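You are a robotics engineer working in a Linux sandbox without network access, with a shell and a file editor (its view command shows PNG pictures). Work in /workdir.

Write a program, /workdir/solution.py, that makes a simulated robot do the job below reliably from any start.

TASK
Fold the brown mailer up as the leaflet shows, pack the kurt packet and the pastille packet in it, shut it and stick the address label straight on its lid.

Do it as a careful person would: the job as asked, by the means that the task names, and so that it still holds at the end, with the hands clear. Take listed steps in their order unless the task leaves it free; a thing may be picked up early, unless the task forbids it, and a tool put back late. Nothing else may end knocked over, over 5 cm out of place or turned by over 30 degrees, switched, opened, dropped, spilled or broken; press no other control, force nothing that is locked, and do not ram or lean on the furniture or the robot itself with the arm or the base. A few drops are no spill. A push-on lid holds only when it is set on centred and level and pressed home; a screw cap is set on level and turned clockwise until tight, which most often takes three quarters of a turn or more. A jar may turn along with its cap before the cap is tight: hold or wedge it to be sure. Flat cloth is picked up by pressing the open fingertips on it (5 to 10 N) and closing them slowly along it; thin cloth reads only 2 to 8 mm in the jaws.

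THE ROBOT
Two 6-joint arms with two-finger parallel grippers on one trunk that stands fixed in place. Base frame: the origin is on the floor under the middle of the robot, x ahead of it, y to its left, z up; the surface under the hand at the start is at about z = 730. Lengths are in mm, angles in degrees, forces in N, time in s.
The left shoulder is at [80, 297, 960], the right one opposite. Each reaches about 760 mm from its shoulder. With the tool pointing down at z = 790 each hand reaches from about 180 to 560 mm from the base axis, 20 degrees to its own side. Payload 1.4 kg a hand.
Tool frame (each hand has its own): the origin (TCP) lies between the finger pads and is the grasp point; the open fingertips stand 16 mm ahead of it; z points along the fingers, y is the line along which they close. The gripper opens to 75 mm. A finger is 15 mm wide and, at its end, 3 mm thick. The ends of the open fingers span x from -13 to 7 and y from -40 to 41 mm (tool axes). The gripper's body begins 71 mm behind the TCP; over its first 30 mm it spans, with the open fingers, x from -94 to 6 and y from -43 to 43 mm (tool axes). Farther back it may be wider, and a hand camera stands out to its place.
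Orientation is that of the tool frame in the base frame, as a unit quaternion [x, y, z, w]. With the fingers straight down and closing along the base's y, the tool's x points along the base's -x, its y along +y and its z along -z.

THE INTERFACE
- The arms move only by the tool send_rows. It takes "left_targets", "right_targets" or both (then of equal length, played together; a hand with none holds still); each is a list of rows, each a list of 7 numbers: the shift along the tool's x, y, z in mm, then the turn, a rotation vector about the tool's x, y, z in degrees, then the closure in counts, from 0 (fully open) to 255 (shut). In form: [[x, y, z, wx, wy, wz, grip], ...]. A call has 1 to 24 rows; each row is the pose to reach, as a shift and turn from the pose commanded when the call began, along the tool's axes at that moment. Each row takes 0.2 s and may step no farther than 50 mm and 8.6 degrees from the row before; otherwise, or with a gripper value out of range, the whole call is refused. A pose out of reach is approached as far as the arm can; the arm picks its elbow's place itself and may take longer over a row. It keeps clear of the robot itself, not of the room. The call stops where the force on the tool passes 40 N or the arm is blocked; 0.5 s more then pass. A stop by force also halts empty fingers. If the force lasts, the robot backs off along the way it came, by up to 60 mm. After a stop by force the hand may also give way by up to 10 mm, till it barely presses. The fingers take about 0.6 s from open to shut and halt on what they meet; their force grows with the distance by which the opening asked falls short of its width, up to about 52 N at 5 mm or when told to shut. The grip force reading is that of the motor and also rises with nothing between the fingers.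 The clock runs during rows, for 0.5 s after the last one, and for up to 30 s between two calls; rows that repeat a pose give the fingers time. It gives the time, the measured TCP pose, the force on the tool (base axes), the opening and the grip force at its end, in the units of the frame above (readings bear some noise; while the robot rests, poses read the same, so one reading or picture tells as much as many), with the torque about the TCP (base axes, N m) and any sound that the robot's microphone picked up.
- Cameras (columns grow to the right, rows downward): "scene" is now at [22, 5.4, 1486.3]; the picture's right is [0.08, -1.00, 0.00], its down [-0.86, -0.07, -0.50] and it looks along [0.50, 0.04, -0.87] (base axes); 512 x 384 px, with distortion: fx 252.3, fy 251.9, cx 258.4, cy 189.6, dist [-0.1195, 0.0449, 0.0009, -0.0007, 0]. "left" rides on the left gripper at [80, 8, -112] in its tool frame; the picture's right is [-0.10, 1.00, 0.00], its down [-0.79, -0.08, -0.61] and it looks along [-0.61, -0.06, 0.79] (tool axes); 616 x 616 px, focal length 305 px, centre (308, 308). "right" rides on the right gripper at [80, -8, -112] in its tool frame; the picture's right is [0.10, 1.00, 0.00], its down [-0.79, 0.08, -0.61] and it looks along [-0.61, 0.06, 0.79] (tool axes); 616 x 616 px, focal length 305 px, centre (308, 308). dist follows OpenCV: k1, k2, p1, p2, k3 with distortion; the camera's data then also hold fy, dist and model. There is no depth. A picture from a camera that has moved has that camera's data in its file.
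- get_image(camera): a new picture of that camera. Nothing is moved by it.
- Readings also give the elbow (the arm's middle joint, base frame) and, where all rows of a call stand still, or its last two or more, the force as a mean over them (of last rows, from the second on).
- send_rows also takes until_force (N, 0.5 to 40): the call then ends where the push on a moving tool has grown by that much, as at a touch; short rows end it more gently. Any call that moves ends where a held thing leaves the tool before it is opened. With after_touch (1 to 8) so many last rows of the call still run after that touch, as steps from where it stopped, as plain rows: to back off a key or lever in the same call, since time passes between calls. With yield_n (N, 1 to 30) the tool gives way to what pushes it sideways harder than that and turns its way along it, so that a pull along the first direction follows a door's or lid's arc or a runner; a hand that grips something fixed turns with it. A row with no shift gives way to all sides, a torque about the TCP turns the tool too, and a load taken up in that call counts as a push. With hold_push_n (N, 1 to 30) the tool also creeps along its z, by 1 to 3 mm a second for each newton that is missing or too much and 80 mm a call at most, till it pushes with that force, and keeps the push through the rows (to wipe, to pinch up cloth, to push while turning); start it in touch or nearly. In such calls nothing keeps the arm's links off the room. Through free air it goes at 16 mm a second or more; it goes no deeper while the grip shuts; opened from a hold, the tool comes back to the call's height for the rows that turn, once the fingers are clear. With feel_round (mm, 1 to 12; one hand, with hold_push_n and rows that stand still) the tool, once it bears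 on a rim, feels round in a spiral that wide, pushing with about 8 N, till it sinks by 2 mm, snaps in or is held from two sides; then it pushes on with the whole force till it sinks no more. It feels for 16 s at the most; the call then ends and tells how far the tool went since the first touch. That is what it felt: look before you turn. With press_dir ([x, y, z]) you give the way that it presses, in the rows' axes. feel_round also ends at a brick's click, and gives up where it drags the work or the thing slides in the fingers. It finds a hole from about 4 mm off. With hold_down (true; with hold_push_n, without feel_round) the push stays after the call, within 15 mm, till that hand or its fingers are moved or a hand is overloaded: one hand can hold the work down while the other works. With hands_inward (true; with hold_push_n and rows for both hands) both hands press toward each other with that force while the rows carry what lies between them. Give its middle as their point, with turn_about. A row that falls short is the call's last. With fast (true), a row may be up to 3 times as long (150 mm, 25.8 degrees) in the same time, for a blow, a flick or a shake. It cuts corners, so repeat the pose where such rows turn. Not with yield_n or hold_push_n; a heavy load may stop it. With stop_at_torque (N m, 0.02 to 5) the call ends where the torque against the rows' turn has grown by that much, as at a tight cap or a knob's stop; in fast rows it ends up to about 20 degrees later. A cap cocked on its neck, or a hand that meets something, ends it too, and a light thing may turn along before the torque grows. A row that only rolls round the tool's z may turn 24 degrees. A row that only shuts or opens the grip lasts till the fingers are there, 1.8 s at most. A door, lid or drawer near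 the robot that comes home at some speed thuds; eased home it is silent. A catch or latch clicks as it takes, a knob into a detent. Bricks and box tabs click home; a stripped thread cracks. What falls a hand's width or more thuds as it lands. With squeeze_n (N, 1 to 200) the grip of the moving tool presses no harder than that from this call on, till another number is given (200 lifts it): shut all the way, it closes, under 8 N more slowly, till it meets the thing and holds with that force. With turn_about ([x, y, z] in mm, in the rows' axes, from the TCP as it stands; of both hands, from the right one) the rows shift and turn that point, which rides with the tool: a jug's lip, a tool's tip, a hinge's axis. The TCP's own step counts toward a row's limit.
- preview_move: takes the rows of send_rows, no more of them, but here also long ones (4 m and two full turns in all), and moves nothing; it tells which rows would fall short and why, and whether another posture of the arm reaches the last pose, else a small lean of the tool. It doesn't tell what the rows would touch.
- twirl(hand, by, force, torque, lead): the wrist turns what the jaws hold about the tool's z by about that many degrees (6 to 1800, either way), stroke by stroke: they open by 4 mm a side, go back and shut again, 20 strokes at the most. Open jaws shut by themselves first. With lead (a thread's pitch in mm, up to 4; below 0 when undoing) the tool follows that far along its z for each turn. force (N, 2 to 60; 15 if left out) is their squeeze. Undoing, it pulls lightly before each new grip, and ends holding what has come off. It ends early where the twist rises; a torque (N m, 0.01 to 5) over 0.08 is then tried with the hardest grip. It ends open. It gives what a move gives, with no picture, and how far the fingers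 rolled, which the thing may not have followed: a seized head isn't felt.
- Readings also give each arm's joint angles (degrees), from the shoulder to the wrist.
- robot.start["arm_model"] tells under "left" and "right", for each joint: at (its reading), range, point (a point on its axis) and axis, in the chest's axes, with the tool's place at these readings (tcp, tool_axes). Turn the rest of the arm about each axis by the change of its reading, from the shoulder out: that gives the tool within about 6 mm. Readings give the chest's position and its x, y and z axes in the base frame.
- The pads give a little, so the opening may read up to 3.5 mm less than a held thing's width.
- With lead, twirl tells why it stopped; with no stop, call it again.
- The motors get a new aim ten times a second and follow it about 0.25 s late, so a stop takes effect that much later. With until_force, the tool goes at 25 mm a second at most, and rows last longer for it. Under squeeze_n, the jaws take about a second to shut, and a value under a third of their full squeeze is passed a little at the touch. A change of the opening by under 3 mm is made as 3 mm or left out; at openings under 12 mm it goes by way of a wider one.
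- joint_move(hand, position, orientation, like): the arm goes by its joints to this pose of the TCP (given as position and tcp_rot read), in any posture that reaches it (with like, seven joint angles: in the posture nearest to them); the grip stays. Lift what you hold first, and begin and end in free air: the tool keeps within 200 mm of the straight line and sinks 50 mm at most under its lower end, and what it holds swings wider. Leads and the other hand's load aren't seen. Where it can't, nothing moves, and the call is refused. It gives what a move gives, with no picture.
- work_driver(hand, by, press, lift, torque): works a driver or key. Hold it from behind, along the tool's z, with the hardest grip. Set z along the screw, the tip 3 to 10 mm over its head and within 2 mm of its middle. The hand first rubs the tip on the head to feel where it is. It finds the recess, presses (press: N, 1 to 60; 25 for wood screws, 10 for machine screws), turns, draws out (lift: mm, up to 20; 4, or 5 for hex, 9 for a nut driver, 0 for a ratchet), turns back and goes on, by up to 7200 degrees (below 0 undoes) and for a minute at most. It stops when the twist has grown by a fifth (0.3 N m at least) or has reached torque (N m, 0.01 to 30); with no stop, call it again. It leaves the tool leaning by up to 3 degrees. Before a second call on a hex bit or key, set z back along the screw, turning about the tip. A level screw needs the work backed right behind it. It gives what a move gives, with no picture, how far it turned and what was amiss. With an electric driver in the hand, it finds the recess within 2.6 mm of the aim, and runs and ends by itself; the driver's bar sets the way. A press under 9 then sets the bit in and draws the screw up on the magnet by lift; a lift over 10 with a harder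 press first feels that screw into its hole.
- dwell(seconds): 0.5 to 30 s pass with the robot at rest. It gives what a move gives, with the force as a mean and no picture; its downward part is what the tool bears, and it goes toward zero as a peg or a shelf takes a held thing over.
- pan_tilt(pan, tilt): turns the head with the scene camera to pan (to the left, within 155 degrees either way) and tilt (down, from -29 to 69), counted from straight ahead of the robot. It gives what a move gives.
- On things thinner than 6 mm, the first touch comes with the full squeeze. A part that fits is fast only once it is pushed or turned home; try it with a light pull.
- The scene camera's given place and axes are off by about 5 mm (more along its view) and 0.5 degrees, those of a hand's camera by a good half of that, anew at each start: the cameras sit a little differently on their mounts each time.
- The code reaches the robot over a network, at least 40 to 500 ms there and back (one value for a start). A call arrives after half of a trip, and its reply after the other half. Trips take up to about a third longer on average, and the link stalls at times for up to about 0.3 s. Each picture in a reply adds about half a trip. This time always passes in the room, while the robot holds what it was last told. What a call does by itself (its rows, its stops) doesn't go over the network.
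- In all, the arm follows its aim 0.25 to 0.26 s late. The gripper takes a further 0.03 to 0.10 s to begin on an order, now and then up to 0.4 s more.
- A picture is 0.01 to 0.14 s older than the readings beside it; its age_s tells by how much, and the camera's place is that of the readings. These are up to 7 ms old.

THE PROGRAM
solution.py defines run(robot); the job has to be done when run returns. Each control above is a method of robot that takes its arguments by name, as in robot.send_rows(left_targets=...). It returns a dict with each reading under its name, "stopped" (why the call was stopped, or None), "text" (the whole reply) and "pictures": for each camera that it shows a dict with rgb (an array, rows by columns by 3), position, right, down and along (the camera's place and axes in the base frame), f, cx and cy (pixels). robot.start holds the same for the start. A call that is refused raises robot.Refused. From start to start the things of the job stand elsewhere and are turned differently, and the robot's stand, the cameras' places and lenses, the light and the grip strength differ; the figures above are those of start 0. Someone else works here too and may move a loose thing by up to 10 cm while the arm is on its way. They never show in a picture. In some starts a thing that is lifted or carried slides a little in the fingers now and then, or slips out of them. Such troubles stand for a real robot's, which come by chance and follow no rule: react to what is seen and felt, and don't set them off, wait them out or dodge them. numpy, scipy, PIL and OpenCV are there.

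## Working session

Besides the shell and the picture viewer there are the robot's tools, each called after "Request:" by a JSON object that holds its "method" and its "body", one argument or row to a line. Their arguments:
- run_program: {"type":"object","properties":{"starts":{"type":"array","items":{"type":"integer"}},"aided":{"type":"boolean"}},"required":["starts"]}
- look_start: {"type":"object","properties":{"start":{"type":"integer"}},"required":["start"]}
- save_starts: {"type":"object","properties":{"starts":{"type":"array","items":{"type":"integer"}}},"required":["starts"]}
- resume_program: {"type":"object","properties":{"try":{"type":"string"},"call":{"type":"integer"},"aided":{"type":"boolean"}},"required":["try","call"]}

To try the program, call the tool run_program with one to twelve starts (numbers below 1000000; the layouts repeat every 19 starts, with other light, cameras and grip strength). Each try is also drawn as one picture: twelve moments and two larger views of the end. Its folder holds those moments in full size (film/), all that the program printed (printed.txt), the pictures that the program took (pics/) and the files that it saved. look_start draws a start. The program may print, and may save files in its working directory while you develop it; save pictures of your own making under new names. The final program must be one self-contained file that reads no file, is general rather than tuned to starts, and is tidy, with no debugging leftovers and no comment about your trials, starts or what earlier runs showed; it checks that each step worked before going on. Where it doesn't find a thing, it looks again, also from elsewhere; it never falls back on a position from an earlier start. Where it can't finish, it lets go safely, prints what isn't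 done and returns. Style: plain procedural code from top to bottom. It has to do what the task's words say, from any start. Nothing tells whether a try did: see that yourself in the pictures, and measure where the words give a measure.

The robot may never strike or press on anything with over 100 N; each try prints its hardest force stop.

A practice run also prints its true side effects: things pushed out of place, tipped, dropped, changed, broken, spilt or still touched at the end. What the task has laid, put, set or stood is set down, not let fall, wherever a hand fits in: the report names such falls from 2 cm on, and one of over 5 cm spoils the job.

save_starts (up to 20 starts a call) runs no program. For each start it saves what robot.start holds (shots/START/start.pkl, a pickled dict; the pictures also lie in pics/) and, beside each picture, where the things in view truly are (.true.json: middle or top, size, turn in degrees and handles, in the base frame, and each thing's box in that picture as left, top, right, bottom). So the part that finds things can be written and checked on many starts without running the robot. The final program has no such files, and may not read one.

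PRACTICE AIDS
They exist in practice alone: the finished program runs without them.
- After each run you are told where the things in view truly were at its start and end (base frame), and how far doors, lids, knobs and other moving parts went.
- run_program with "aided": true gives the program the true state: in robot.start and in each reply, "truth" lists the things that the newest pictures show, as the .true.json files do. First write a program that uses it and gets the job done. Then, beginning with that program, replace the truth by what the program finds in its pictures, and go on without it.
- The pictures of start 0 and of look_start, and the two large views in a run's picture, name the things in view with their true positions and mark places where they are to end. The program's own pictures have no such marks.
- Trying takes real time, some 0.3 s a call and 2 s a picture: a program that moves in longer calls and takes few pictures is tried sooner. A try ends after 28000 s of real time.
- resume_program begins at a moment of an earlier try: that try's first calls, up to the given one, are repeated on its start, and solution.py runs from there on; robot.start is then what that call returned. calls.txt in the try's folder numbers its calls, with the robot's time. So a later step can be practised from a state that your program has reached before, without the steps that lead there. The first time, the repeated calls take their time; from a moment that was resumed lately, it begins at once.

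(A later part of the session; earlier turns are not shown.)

View /workdir/v/a.png

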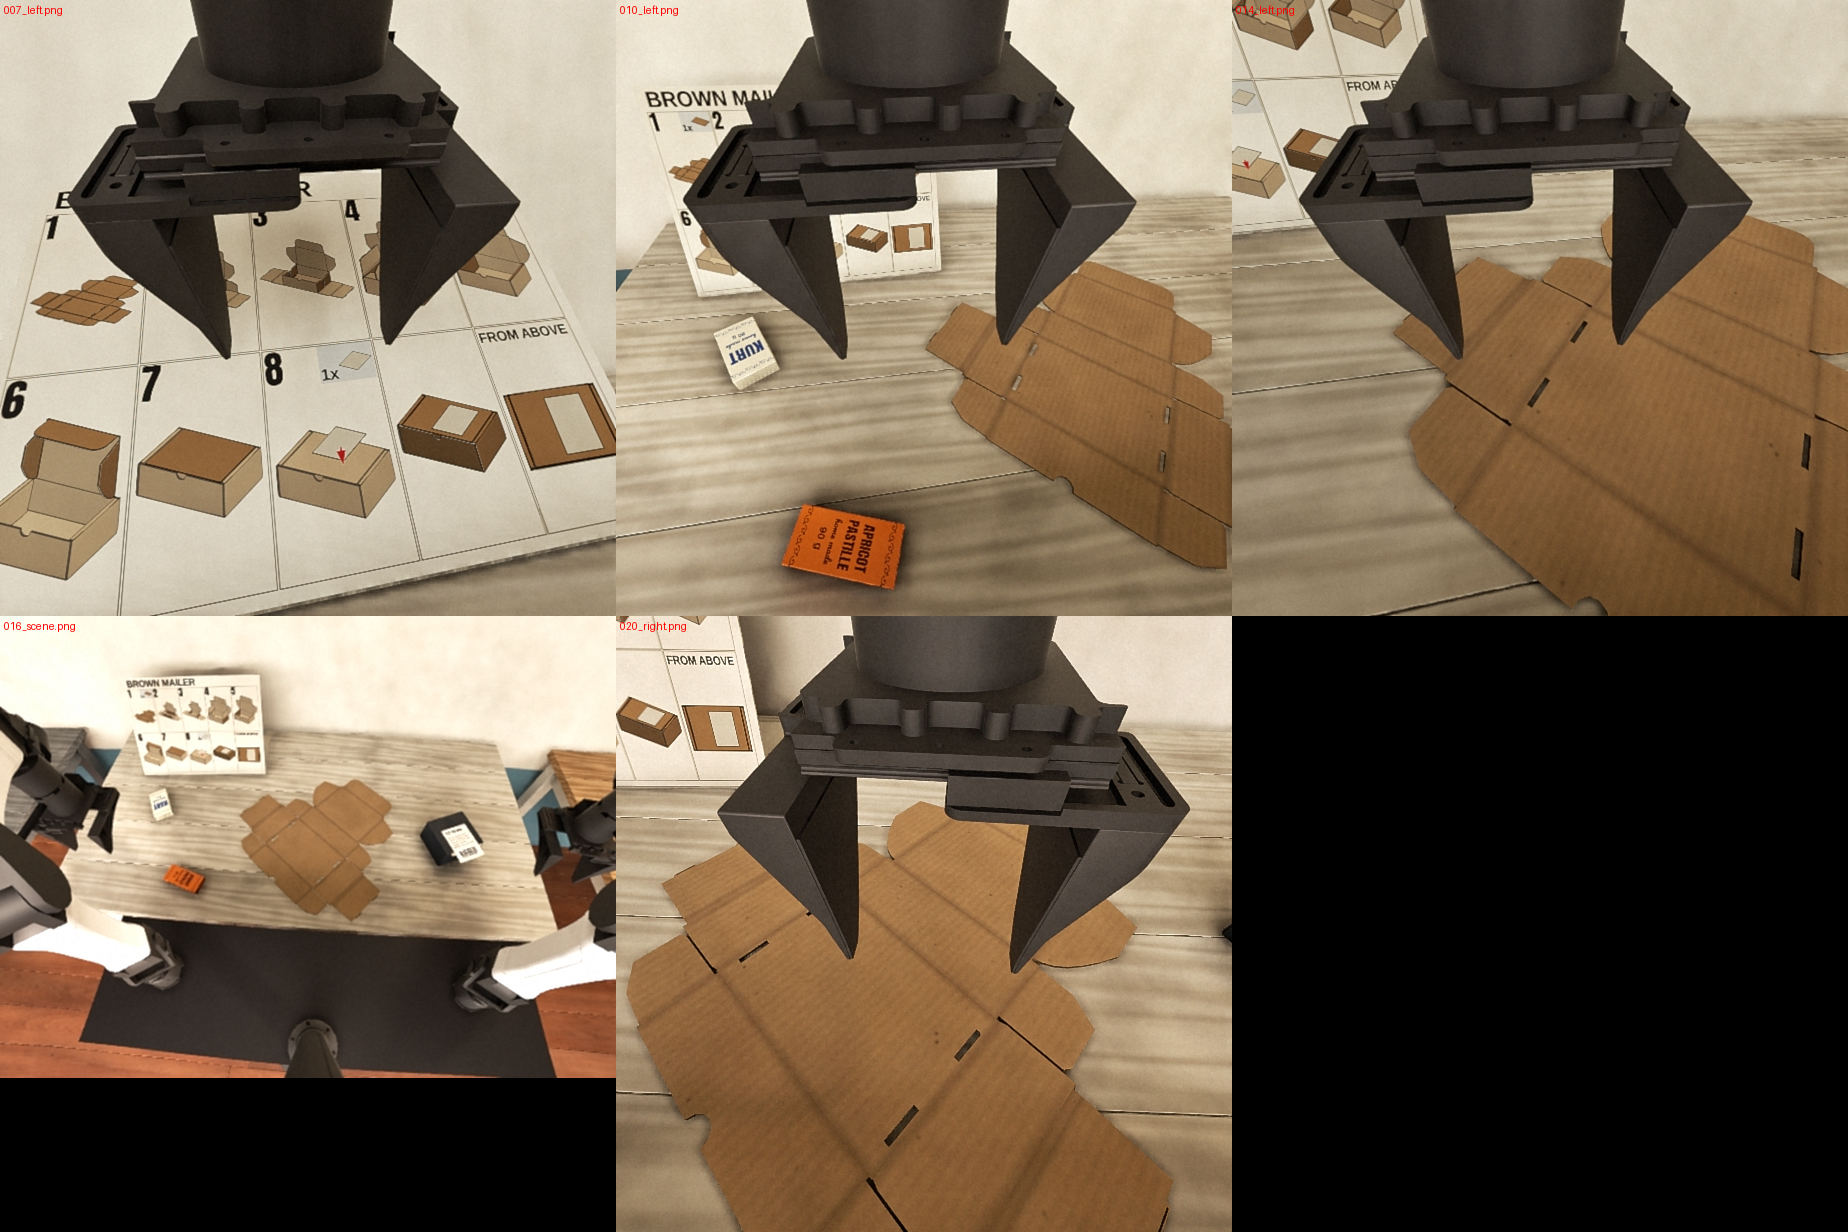

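View /workdir/v/b.png

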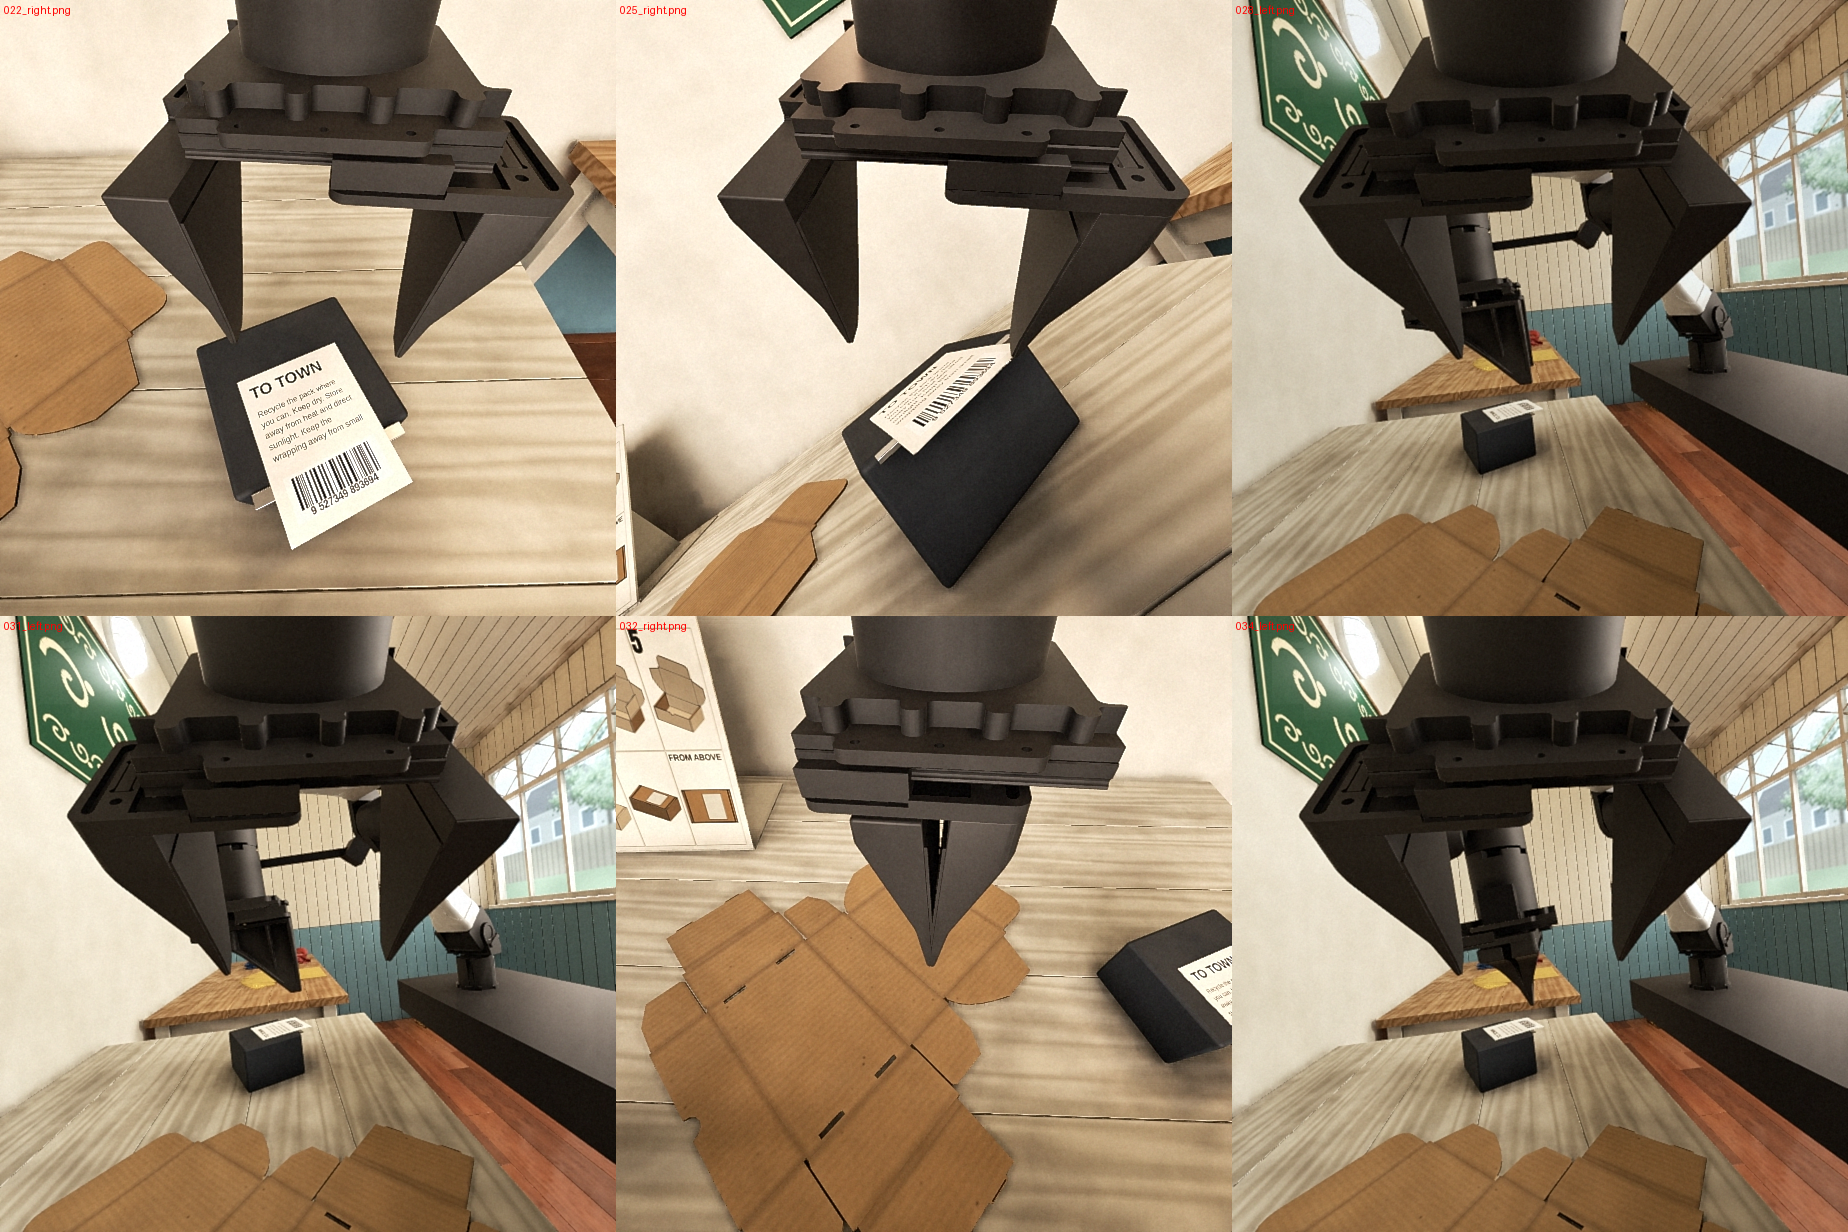

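View /workdir/v/c.png

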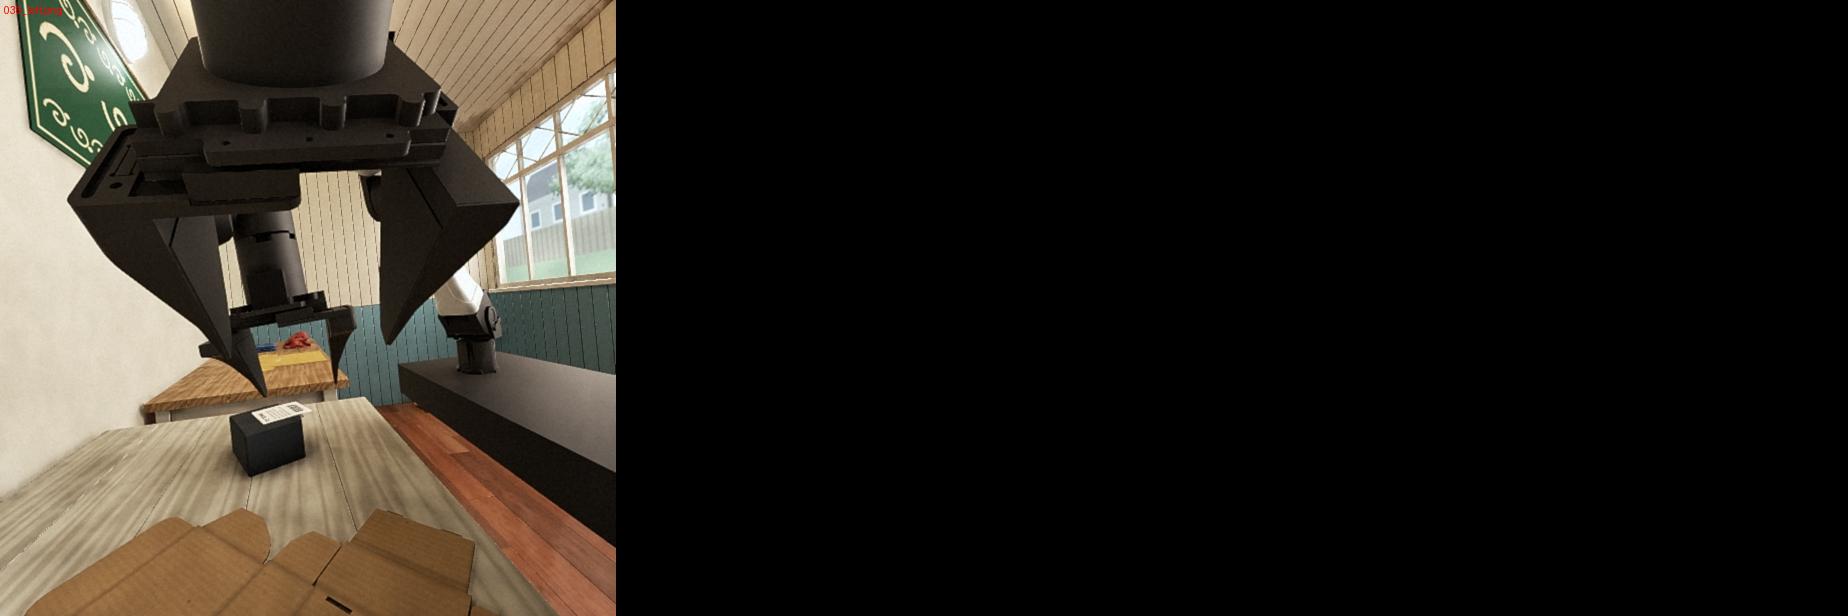

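```bash
cd /workdir && python3 -c "
import json,pickle,numpy as np,collections
A=collections.defaultdict(list)
for s in range(19):
    T={}
    for c in ['scene','left','right']:
        for t in json.load(open(f'shots/{s}/pics/000_{c}.true.json'))['things']: T[t['name']]=t
    m=T['brown mailer']; a=np.radians(m['yaw']); R=np.array([[np.cos(a),-np.sin(a),0],[np.sin(a),np.cos(a),0],[0,0,1]]); c=np.array(m['centre']);c[2]=730
    for n,t in T.items():
        if n.startswith('brown'):
            for k in ['centre','pivot','top']:
                if k in t: A[n,k].append((np.array(t[k])-c)@R)
            if 'handles' in t: A[n,'handle'].append((np.array(t['handles'][0])-c)@R)
            if 'axis' in t: A[n,'axis'].append(np.array(t['axis'])@R)
for k in sorted(A): print(k,np.round(np.mean(A[k],0),1),len(A[k]))
"
grep -c . runs/003_start0/calls.txt; head -30 runs/003_start0/printed.txt | cut -c1-250
```

```text
('brown mailer', 'centre') [0. 0. 1.] 19
('brown mailer back wall', 'axis') [1. 0. 0.] 16
('brown mailer back wall', 'centre') [-0.2 95.7  1. ] 16
('brown mailer back wall', 'pivot') [-0.1 64.1  1. ] 16
('brown mailer front wall', 'axis') [-1. -0.  0.] 14
('brown mailer front wall', 'centre') [ -0.1 -95.1   1. ] 14
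('brown mailer front wall', 'pivot') [ -0.1 -63.9   1. ] 14
('brown mailer inside', 'top') [-0.  4.  3.] 19
('brown mailer left back ear', 'axis') [0. 1. 0.] 11
('brown mailer left back ear', 'centre') [-123.5   94.4    1. ] 11
('brown mailer left back ear', 'handle') [-146.8   90.6    1. ] 11
('brown mailer left back ear', 'pivot') [-94.8  96.3   1. ] 11
('brown mailer left front ear', 'axis') [-0.  1.  0.] 16
('brown mailer left front ear', 'centre') [-123.7  -94.1    1. ] 16
('brown mailer left front ear', 'handle') [-147.1  -90.2    1. ] 16
('brown mailer left front ear', 'pivot') [-95.1 -96.2   1. ] 16
('brown mailer left inner wall', 'axis') [-0.  1.  0.] 13
('brown mailer left inner wall', 'centre') [-1.99e+02 -1.00e-01  1.00e+00] 13
('brown mailer left inner wall', 'handle') [-2.222e+02  1.000e-01  1.000e+00] 13
('brown mailer left inner wall', 'pivot') [-1.681e+02  1.000e-01  1.000e+00] 13
('brown mailer left lid wing', 'axis') [0. 1. 0.] 8
('brown mailer left lid wing', 'centre') [-110.4  190.9    1. ] 8
('brown mailer left lid wing', 'handle') [-132.8  204.5    1. ] 8
('brown mailer left lid wing', 'pivot') [-86.8 188.1   1. ] 8
('brown mailer left outer wall', 'axis') [-0.  1.  0.] 15
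('brown mailer left outer wall', 'centre') [-1.299e+02  1.000e-01  1.000e+00] 15
('brown mailer left outer wall', 'pivot') [-98.3   0.    1. ] 15
('brown mailer left wall top', 'axis') [-0.  1.  0.] 14
('brown mailer left wall top', 'centre') [-164.7    0.     1. ] 14
('brown mailer left wall top', 'pivot') [-1.612e+02  1.000e-01  1.000e+00] 14
('brown mailer lid', 'axis') [1. 0. 0.] 8
('brown mailer lid', 'centre') [  0.2 189.8   1. ] 8
('brown mailer lid', 'pivot') [1.00e-01 1.27e+02 1.00e+00] 8
('brown mailer right back ear', 'axis') [-0. -1.  0.] 15
('brown mailer right back ear', 'centre') [123.7  94.2   1. ] 15
('brown mailer right back ear', 'handle') [146.8  90.3   1. ] 15
('brown mailer right back ear', 'pivot') [94.9 96.3  1. ] 15
('brown mailer right front ear', 'axis') [-0. -1.  0.] 13
('brown mailer right front ear', 'centre') [123.6 -94.2   1. ] 13
('brown mailer right front ear', 'handle') [146.7 -90.3   1. ] 13
('brown mailer right front ear', 'pivot') [ 94.7 -96.3   1. ] 13
('brown mailer right inner wall', 'axis') [-0. -1.  0.] 13
('brown mailer right inner wall', 'centre') [199.   0.   1.] 13
('brown mailer right inner wall', 'handle') [2.224e+02 2.000e-01 1.000e+00] 13
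('brown mailer right inner wall', 'pivot') [168.2   0.    1. ] 13
('brown mailer right lid wing', 'axis') [-0. -1.  0.] 10
('brown mailer right lid wing', 'centre') [110.8 190.5   1. ] 10
('brown mailer right lid wing', 'handle') [133.2 204.3   1. ] 10
('brown mailer right lid wing', 'pivot') [ 87.2 187.7   1. ] 10
('brown mailer right outer wall', 'axis') [-0. -1.  0.] 14
('brown mailer right outer wall', 'centre') [ 1.298e+02 -1.000e-01  1.000e+00] 14
('brown mailer right outer wall', 'pivot') [98.2 -0.1  1. ] 14
('brown mailer right wall top', 'axis') [-0. -1.  0.] 15
('brown mailer right wall top', 'centre') [164.6   0.    1. ] 15
('brown mailer right wall top', 'pivot') [161.2   0.    1. ] 15
('brown mailer tuck flap', 'axis') [ 1. -0.  0.] 7
('brown mailer tuck flap', 'centre') [-1.000e-01  2.798e+02  1.000e+00] 7
('brown mailer tuck flap', 'handle') [2.000e-01 2.999e+02 1.000e+00] 7
('brown mailer tuck flap', 'pivot') [  0.  251.6   1. ] 7
25
right [250, -450, 1000] [0, 0, -1] [255.6, -452.4, 999.3] [0.019, 1.0, -0.006, 0.003] [-32.5, 2.2, 0.0, 97.9, 79.2, 90.4, -30.3]
refused it found no way there; nothing moved
refused it found no way there; nothing moved
refused it found no way there; nothing moved
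refused it found no way there; nothing moved
left [690, 420, 880] [1, 0, -1] [674.1, 429.4, 874.3] [-0.024, 0.934, 0.007, 0.356] [-13.2, 60.7, 0.0, 44.3, 33.8, 83.0, -7.6]
left [350, 300, 1000] [0, 0, -1] [361.2, 298.1, 1006.0] [0.009, 0.999, -0.01, 0.031] [-0.1, 13.1, 0.0, 83.6, 79.8, 88.8, -1.1]
refused it found no way there; nothing moved
refused it found no way there; nothing moved
left [450, 150, 850] [0, 0, -1] [435.6, 151.9, 846.7] [0.019, 1.0, 0.005, -0.024] [19.5, 46.5, 0.0, 70.4, 65.9, 89.6, 17.2]
left [250, 450, 1000] [0, 0, -1] [255.7, 452.1, 1002.8] [-0.022, 1.0, 0.012, 0.009] [-32.3, 1.5, 0.0, 97.7, 79.2, 90.6, -29.8]
refused it found no way there; nothing moved
refused it found no way there; nothing moved
right [400, 0, 850] [0, 0, -1] [390.5, 3.1, 852.1] [-0.033, 0.999, 0.001, -0.003] [39.1, 53.9, 0.0, 55.1, 71.2, 89.6, 35.3]
right [450, -370, 900] [0, 0, -1] [454.5, -377.2, 896.0] [0.034, 0.999, -0.006, 0.004] [-10.1, 40.7, 0.0, 68.4, 70.3, 90.7, -6.2]
right [380, -400, 850] [1, 0.4, -0.6] [375.5, -400.2, 838.1] [0.146, 0.866, 0.252, 0.407] [-39.1, 13.0, 0.0, 144.0, -13.8, 42.5, -3.3]
right [400, -80, 950] [0, 0, -1] [401.8, -69.9, 954.7] [-0.017, 0.999, 0.028, 0.013] [30.2, 39.4, 0.0, 57.0, 80.6, 87.9, 28.3]
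left [400, 100, 1000] [0, -1, -0.8] [391.0, 107.7, 994.9] [0.628, 0.662, -0.299, 0.281] [16.2, 11.7, 0.0, 94.3, 56.7, 44.0, -63.3]
time_s: 25.3
left_position: [393.6, 102.8, 998.4]
left_tcp_rot: [0.634, 0.647, -0.304, 0.296]
left_ft_force: [-5.7, 0.2, -2.3]
left_mean force: [-6.22, -0.12, -1.96]
left_ft_torque: [0.15, 0.12, 0.12]
left_gripper_width: 74.9
left_gripper_force: 0.1
left_joint angles: [16.2, 11.7, 0.0, 94.2, 55.7, 42.3, -64.5]
left_elbow: [131.0, 278.9, 1218.0]
right_position: [397.0, -77.0, 954.4]
right_tcp_rot: [-0.01, 1.0, 0.009, 0.002]
```

```bash
cd /workdir && cat > vis.py <<'EOF'
import json,numpy as np,cv2
from PIL import Image
def load(p):
    c=json.load(open(p.replace('.png','.json')))
    for k in ['position','right','down','along']: c[k]=np.array(c[k],float)
    c['rgb']=np.array(Image.open(p).convert('RGB'))
    return c
def proj(c,P):
    d=np.asarray(P,float)-c['position']
    z=d@c['along']; x=d@c['right']/z; y=d@c['down']/z
    if 'dist' in c:
        k1,k2,p1,p2,k3=c['dist']; r2=x*x+y*y; f=1+k1*r2+k2*r2*r2+k3*r2**3
        x,y=x*f+2*p1*x*y+p2*(r2+2*x*x), y*f+p1*(r2+2*y*y)+2*p2*x*y
    return np.stack([c['cx']+c['f']*x,c['cy']+c.get('fy',c['f'])*y],-1)
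def ortho(c,cen,yaw,z,xr,yr,s):
    a=np.radians(yaw)
    X,Y=np.meshgrid(np.arange(xr[0],xr[1],1/s),np.arange(yr[1],yr[0],-1/s))
    P=np.stack([cen[0]+X*np.cos(a)-Y*np.sin(a),cen[1]+X*np.sin(a)+Y*np.cos(a),0*X+z],-1)
    uv=proj(c,P).astype(np.float32)-0.5
    return cv2.remap(c['rgb'],uv[...,0],uv[...,1],cv2.INTER_CUBIC)
EOF
python3 -c "
from vis import *
ims=[]
for n in ['016_scene','032_right','020_right','010_left']:
    c=load(f'runs/003_start0/pics/{n}.png')
    o=ortho(c,[418,52],-132,732.6,(-260,260),(-160,340),1.6)
    f=lambda x,y:(int((x+260)*1.6),int((340-y)*1.6))
    for x in [-168,-161,-98,98,161,168]: cv2.line(o,f(x,-64),f(x,64),(0,0,255),1)
    for y in [-64,64,127,251.6]: cv2.line(o,f(-95,y),f(95,y),(0,0,255),1)
    ims.append(o)
Image.fromarray(np.vstack([np.hstack(ims[:2]),np.hstack(ims[2:])])).save('v/a.png')
"
```

```text
(no output)
```

View /workdir/v/a.png

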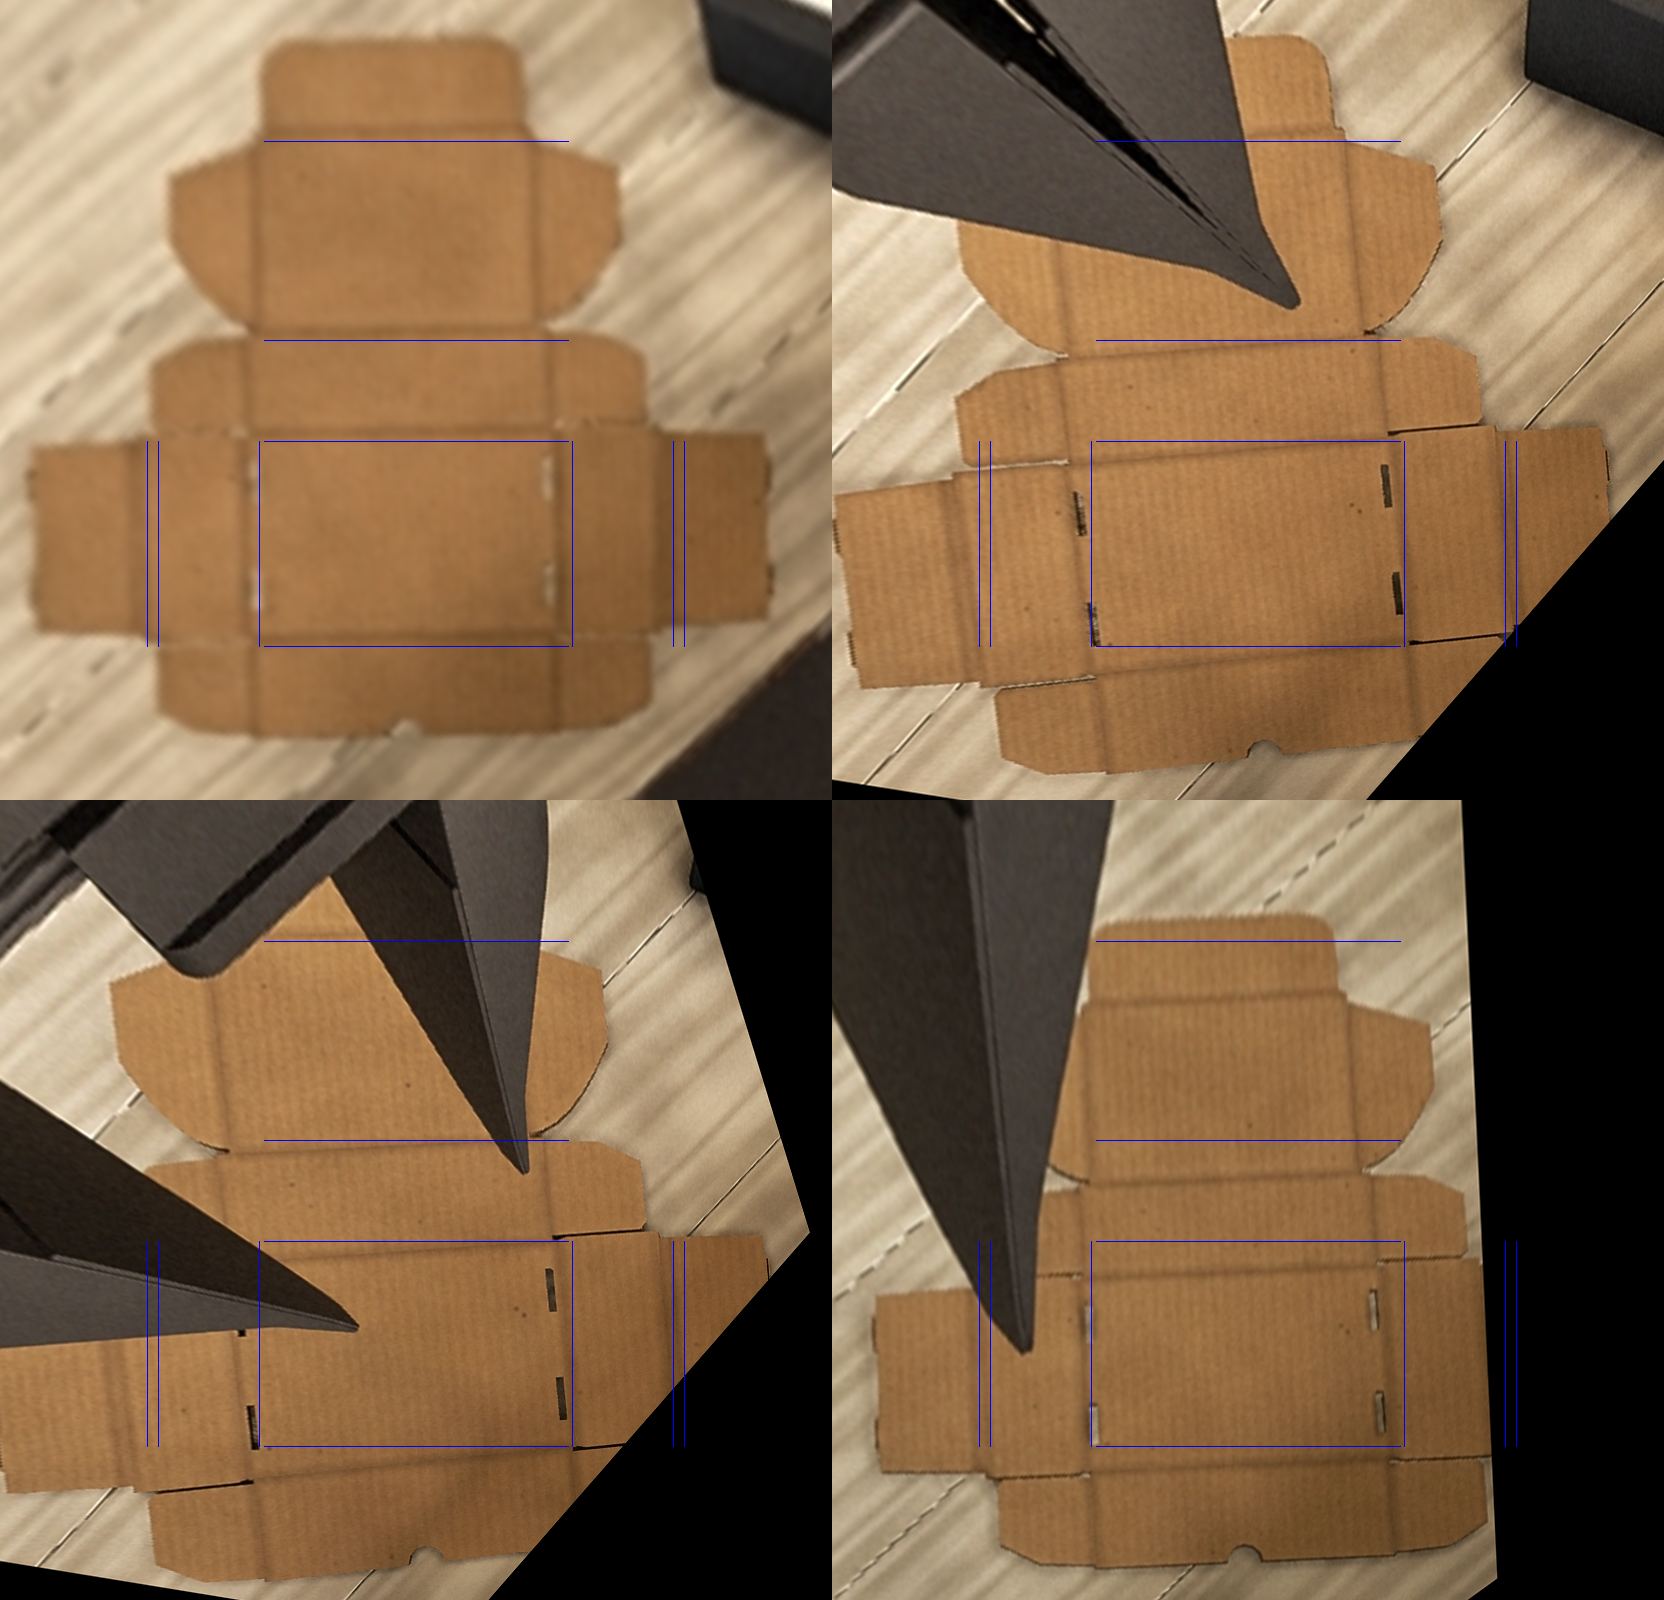

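```bash
cd /workdir && cat > lib0.py <<'EOF'
import numpy as np, pickle, time
from scipy.spatial.transform import Rotation as Rot
from types import SimpleNamespace
np.set_printoptions(precision=1,suppress=True,linewidth=200)
S=SimpleNamespace()
def unit(v):
    v=np.array(v,float); return v/np.linalg.norm(v)
def R_of(z,x):
    z=unit(z);x=np.array(x,float);x=unit(x-z*(x@z))
    return np.column_stack([x,np.cross(z,x),z])
def pose(p,R):
    T=np.eye(4);T[:3,:3]=R;T[:3,3]=p;return T
def read(h,r=None):
    r=r or S.last
    return pose(r[h+'_position'],Rot.from_quat(r[h+'_tcp_rot']).as_matrix())
def init(robot):
    S.robot=robot;S.last=robot.start
    S.cmd={h:read(h) for h in('left','right')}
    S.grip={'left':0,'right':0}
def jmove(h,T):
    S.last=S.robot.joint_move(hand=h,position=[float(v) for v in T[:3,3]],orientation=[float(v) for v in Rot.from_matrix(T[:3,:3]).as_quat()])
    S.cmd[h]=T.copy()
def interp(A,B,step,turn):
    rv=Rot.from_matrix(A[:3,:3].T@B[:3,:3]).as_rotvec()
    n=max(1,int(np.ceil(max(np.linalg.norm(B[:3,3]-A[:3,3])/step,np.degrees(np.linalg.norm(rv))/turn))))
    return [pose(A[:3,3]+(B[:3,3]-A[:3,3])*i/n,A[:3,:3]@Rot.from_rotvec(rv*i/n).as_matrix()) for i in range(1,n+1)]
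def play(seqs,**kw):
    n=max(len(s) for s in seqs.values())
    seqs={h:s+[s[-1]]*(n-len(s)) for h,s in seqs.items()}
    for i in range(0,n,24):
        a={}
        for h,s in seqs.items():
            Ci=np.linalg.inv(S.cmd[h])
            a[h+'_targets']=[[float(v) for v in np.r_[(Ci@T)[:3,3],Rot.from_matrix((Ci@T)[:3,:3]).as_rotvec(degrees=True)]]+[int(S.grip[h])] for T in s[i:i+24]]
        S.last=S.robot.send_rows(**a,**kw)
        if S.last['stopped']:
            print('STOP',S.last['stopped'])
            for h in seqs: S.cmd[h]=read(h)
            return False
        for h,s in seqs.items(): S.cmd[h]=s[i:i+24][-1].copy()
    return True
def move(h,Ts,step=40,turn=8,hold=0,**kw):
    if isinstance(Ts,np.ndarray): Ts=[Ts]
    seq=[];A=S.cmd[h]
    for T in Ts: seq+=interp(A,T,step,turn);A=T
    return play({h:seq+[A]*hold},**kw)
def err(h):
    M=read(h);C=S.cmd[h]
    return M[:3,3]-C[:3,3],Rot.from_matrix(M[:3,:3]@C[:3,:3].T).as_rotvec(degrees=True)
def rep(h,tag=''):
    e,r=err(h);print(tag,h,'t',S.last['time_s'],'pos',read(h)[:3,3],'err',e,r,'F',np.array(S.last[h+'_ft_force']))
DOWN=R_of([0,0,-1],[-1,0,0])
EOF
cat > exp.py <<'EOF'
def run(robot):
    init(robot)
    t0=time.time()
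    jmove('left',pose([250,450,1000],DOWN))
    h='right'
    move(h,pose([400,-50,850],DOWN));rep(h,'moved')
    for i in range(3):
        move(h,S.cmd[h],hold=2);rep(h,'hold')
    S.last=robot.dwell(seconds=3);rep(h,'dwell')
    for d in ([2,0,0],[0,2,0],[0,0,-2]):
      for sg in (1,-1):
        for i in range(7):
            T=S.cmd[h].copy();T[:3,3]+=np.array(d)*sg
            move(h,T);rep(h,'step %s'%(np.array(d)*sg))
    print(time.time()-t0)
    for tgt in ([450,0,800],[350,0,800],[350,-100,800],[350,-100,760]):
        move(h,pose(tgt,DOWN),step=15);rep(h,'to %s'%tgt)
        for k in range(3):
            T=S.cmd[h].copy();T[:3,3]+=np.array(tgt)-read(h)[:3,3]
            move(h,T);rep(h,'  corr')
    print(time.time()-t0)
    move(h,pose([300,-200,760],DOWN),step=15);rep(h)
    S.grip[h]=255
    for z in range(756,720,-4):
        move(h,pose([300,-200,z],DOWN),step=15);rep(h,'z %d'%z)
    print(S.last['text'])
    move(h,pose([300,-200,800],DOWN),step=15);rep(h)
    move(h,pose([300,-200,700],DOWN),step=5,until_force=8);rep(h);print(S.last['text'])
    move(h,S.cmd[h]);rep(h)
    move(h,pose([300,-200,800],DOWN),step=15);rep(h)
EOF
cat lib0.py exp.py > solution.py
```

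```text
(no output)
```

Request:
{"method": "run_program", "body": {
  "starts": [0]
}}

```text
start 0: the program ran to its end; ended at 97 s after 78 calls; force stops 0; side effects: none; picture: runs/004_start0/film.png
truly, at the start (base frame, mm): brown mailer middle [418.0, 52.0, 731.0], turned -132.0 degrees; kurt packet middle [549.0, 519.0, 740.0], turned 119.0 degrees; brown mailer inside top [421.0, 49.0, 733.0], turned -132.0 degrees; pastille packet middle [305.0, 373.0, 739.0], turned 162.0 degrees; address label middle [431.0, -371.0, 805.0], turned -67.0 degrees; brown mailer right wall top middle [309.0, -71.0, 731.0], turned to 0.0 degrees (shut 90.0, open 0.0); brown mailer right inner wall middle [286.0, -97.0, 731.0], turned to 0.0 degrees (shut 90.0, open 0.0); brown mailer right outer wall middle [332.0, -45.0, 731.0], turned to 0.0 degrees (shut 90.0, open 0.0); brown mailer right front ear middle [265.0, 22.0, 731.0], turned to -0.0 degrees (shut 90.0, open 0.0); brown mailer left front ear middle [429.0, 207.0, 731.0], turned to -0.0 degrees (shut 90.0, open 0.0); brown mailer front wall middle [347.0, 115.0, 731.0], turned to 0.0 degrees (shut 90.0, open 0.0); brown mailer right back ear middle [406.0, -103.0, 731.0], turned to 0.0 degrees (shut 90.0, open 0.0); brown mailer left outer wall middle [504.0, 149.0, 731.0], turned to 0.0 degrees (shut 90.0, open 0.0); brown mailer left wall top middle [527.0, 175.0, 731.0], turned to 0.0 degrees (shut 90.0, open 0.0); brown mailer left inner wall middle [550.0, 201.0, 731.0], turned to 0.0 degrees (shut 90.0, open 0.0); brown mailer back wall middle [490.0, -11.0, 731.0], turned to -0.0 degrees (shut 90.0, open 0.0)
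truly, at the end (base frame, mm): brown mailer middle [389.0, 15.0, 732.0], turned -128.0 degrees; kurt packet middle [549.0, 519.0, 740.0], turned 119.0 degrees; brown mailer inside top [392.0, 12.0, 733.0], turned -128.0 degrees; pastille packet middle [305.0, 373.0, 739.0], turned 162.0 degrees; address label middle [431.0, -371.0, 805.0], turned -67.0 degrees; brown mailer right inner wall middle [266.0, -142.0, 732.0], turned to -0.0 degrees (shut 90.0, open 0.0); brown mailer right wall top middle [287.0, -115.0, 732.0], turned to -0.2 degrees (shut 90.0, open 0.0); brown mailer right back ear middle [387.0, -141.0, 732.0], turned to 0.1 degrees (shut 90.0, open 0.0); brown mailer right outer wall middle [309.0, -87.0, 732.0], turned to 0.1 degrees (shut 90.0, open 0.0); brown mailer right lid wing middle [471.0, -190.0, 732.0], turned to 0.0 degrees (shut 90.0, open 0.0); brown mailer right front ear middle [239.0, -24.0, 732.0], turned to 0.0 degrees (shut 90.0, open 0.0); label feeder middle [462.0, -358.0, 767.0], turned -67.0 degrees; brown mailer back wall middle [464.0, -45.0, 731.0], turned to 0.0 degrees (shut 90.0, open 0.0); brown mailer lid middle [538.0, -103.0, 732.0], turned to 0.0 degrees (shut 90.0, open 0.0); brown mailer front wall middle [315.0, 74.0, 732.0], turned to -0.0 degrees (shut 90.0, open 0.0); brown mailer tuck flap middle [609.0, -159.0, 732.0], turned to 0.0 degrees (shut 90.0, open 0.0)
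truly, parts that move: brown mailer right wall top turns from 90 (shut) to 0 (open) degrees: 0 at the start, -0.3 to 0 on the way, -0.2 at the end; brown mailer right inner wall turns from 90 (shut) to 0 (open) degrees: 0 at the start, 0 to 0.1 on the way, -0 at the end; brown mailer right outer wall turns from 90 (shut) to 0 (open) degrees: 0 at the start, 0 to 0.1 on the way, 0.1 at the end; brown mailer right front ear turns from 90 (shut) to 0 (open) degrees: -0 at the start, -0 to -0 on the way, 0 at the end; brown mailer left front ear turns from 90 (shut) to 0 (open) degrees: -0 at the start, -0 to -0 on the way, -0 at the end; brown mailer front wall turns from 90 (shut) to 0 (open) degrees: 0 at the start, 0 to 0 on the way, -0 at the end; brown mailer right back ear turns from 90 (shut) to 0 (open) degrees: 0 at the start, 0 to 0.1 on the way, 0.1 at the end; brown mailer left outer wall turns from 90 (shut) to 0 (open) degrees: 0 at the start, 0 to 0 on the way, 0 at the end
7.5 pos [ 292.1 -195.8  743.5] err [-7.9  4.2 15.5] [ 3.   0.3 -0.5] F [-2.7  0.2 29.9]
z 724 right t 88.5 pos [ 291.2 -196.2  742.1] err [-8.8  3.8 18.1] [ 2.9  0.8 -0.5] F [-2.3 -0.9 32.3]
time_s: 88.5
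left_position: [251.6, 452.1, 999.2]
left_tcp_rot: [-0.004, 1.0, 0.004, 0.0]
left_ft_force: [1.2, 0.7, 1.6]
left_ft_torque: [0.08, -0.01, 0.04]
left_gripper_width: 74.9
left_gripper_force: 0.1
left_joint angles: [-32.6, 1.7, 0.0, 98.6, 79.5, 90.4, -32.1]
left_elbow: [83.1, 315.1, 1223.9]
right_position: [291.2, -196.2, 742.1]
right_tcp_rot: [0.004, 1.0, 0.025, -0.007]
right_ft_force: [-2.3, -0.9, 32.3]
right_ft_torque: [-0.04, 0.0, -0.1]
right_gripper_width: 0.0
right_gripper_force: 40.3
right_joint angles: [19.0, 29.6, 0.0, 129.7, 20.6, 87.0, 19.3]
right_elbow: [201.9, -251.0, 1189.1]
right joints allow a turn about the tool's z of: [100.0, -140.0]
chest position: [-0.3, 0.2, 960.1]
chest axes: [[1.0, 0.0, 0.0003], [0.0, 1.0, -0.0002], [-0.0003, 0.0002, 1.0]]
head pan, tilt: [4.5, 60.2]
 right t 90.5 pos [ 281.2 -206.5  778.3] err [-18.8  -6.5 -21.7] [ 0.7  1.  -0.5] F [-0.3  0.5 -4.1]
STOP stopped in row 13 (right hand): the force on the tool changed by as much as was asked; the commanded pose now lies on the row's line, as far along as the tool got
 right t 93.9 pos [ 290.2 -201.9  744.7] err [0. 0. 0.] [0. 0. 0.] F [-0.8  0.   1.6]
time_s: 93.9
left_position: [251.7, 452.3, 999.2]
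left_tcp_rot: [-0.004, 1.0, 0.005, 0.0]
left_ft_force: [0.5, 0.1, 0.1]
left_ft_torque: [0.03, 0.0, -0.03]
left_gripper_width: 74.9
left_gripper_force: 0.1
left_joint angles: [-32.6, 1.7, 0.0, 98.6, 79.5, 90.5, -32.1]
left_elbow: [83.1, 315.1, 1223.9]
right_position: [290.2, -201.9, 744.7]
right_tcp_rot: [0.003, 1.0, 0.011, 0.003]
right_ft_force: [-0.8, 0.0, 1.6]
right_ft_torque: [-0.06, -0.1, 0.01]
right_gripper_width: 0.0
right_gripper_force: 40.5
right_joint angles: [19.0, 28.2, 0.0, 130.9, 20.2, 88.9, 19.3]
right_elbow: [197.0, -253.0, 1193.1]
right joints allow a turn about the tool's z of: [100.0, -150.0]
chest position: [0.0, -0.0, 960.1]
chest axes: [[1.0, 0.0, 0.0], [0.0, 1.0, 0.0], [0.0, 0.0, 1.0]]
head pan, tilt: [4.5, 60.2]
stopped in row 13 (right hand): the force on the tool changed by as much as was asked; the commanded pose now lies on the row's line, as far along as the tool got
 right t 94.9 pos [ 290.2 -201.8  744.7] err [0.  0.1 0. ] [0. 0. 0.] F [0.3 0.6 2.1]
 right t 96.5 pos [ 296.4 -201.   790.5] err [-3.6 -1.  -9.5] [ 0.5  0.9 -0.1] F [ 0.  -0.8 -3.6]
```

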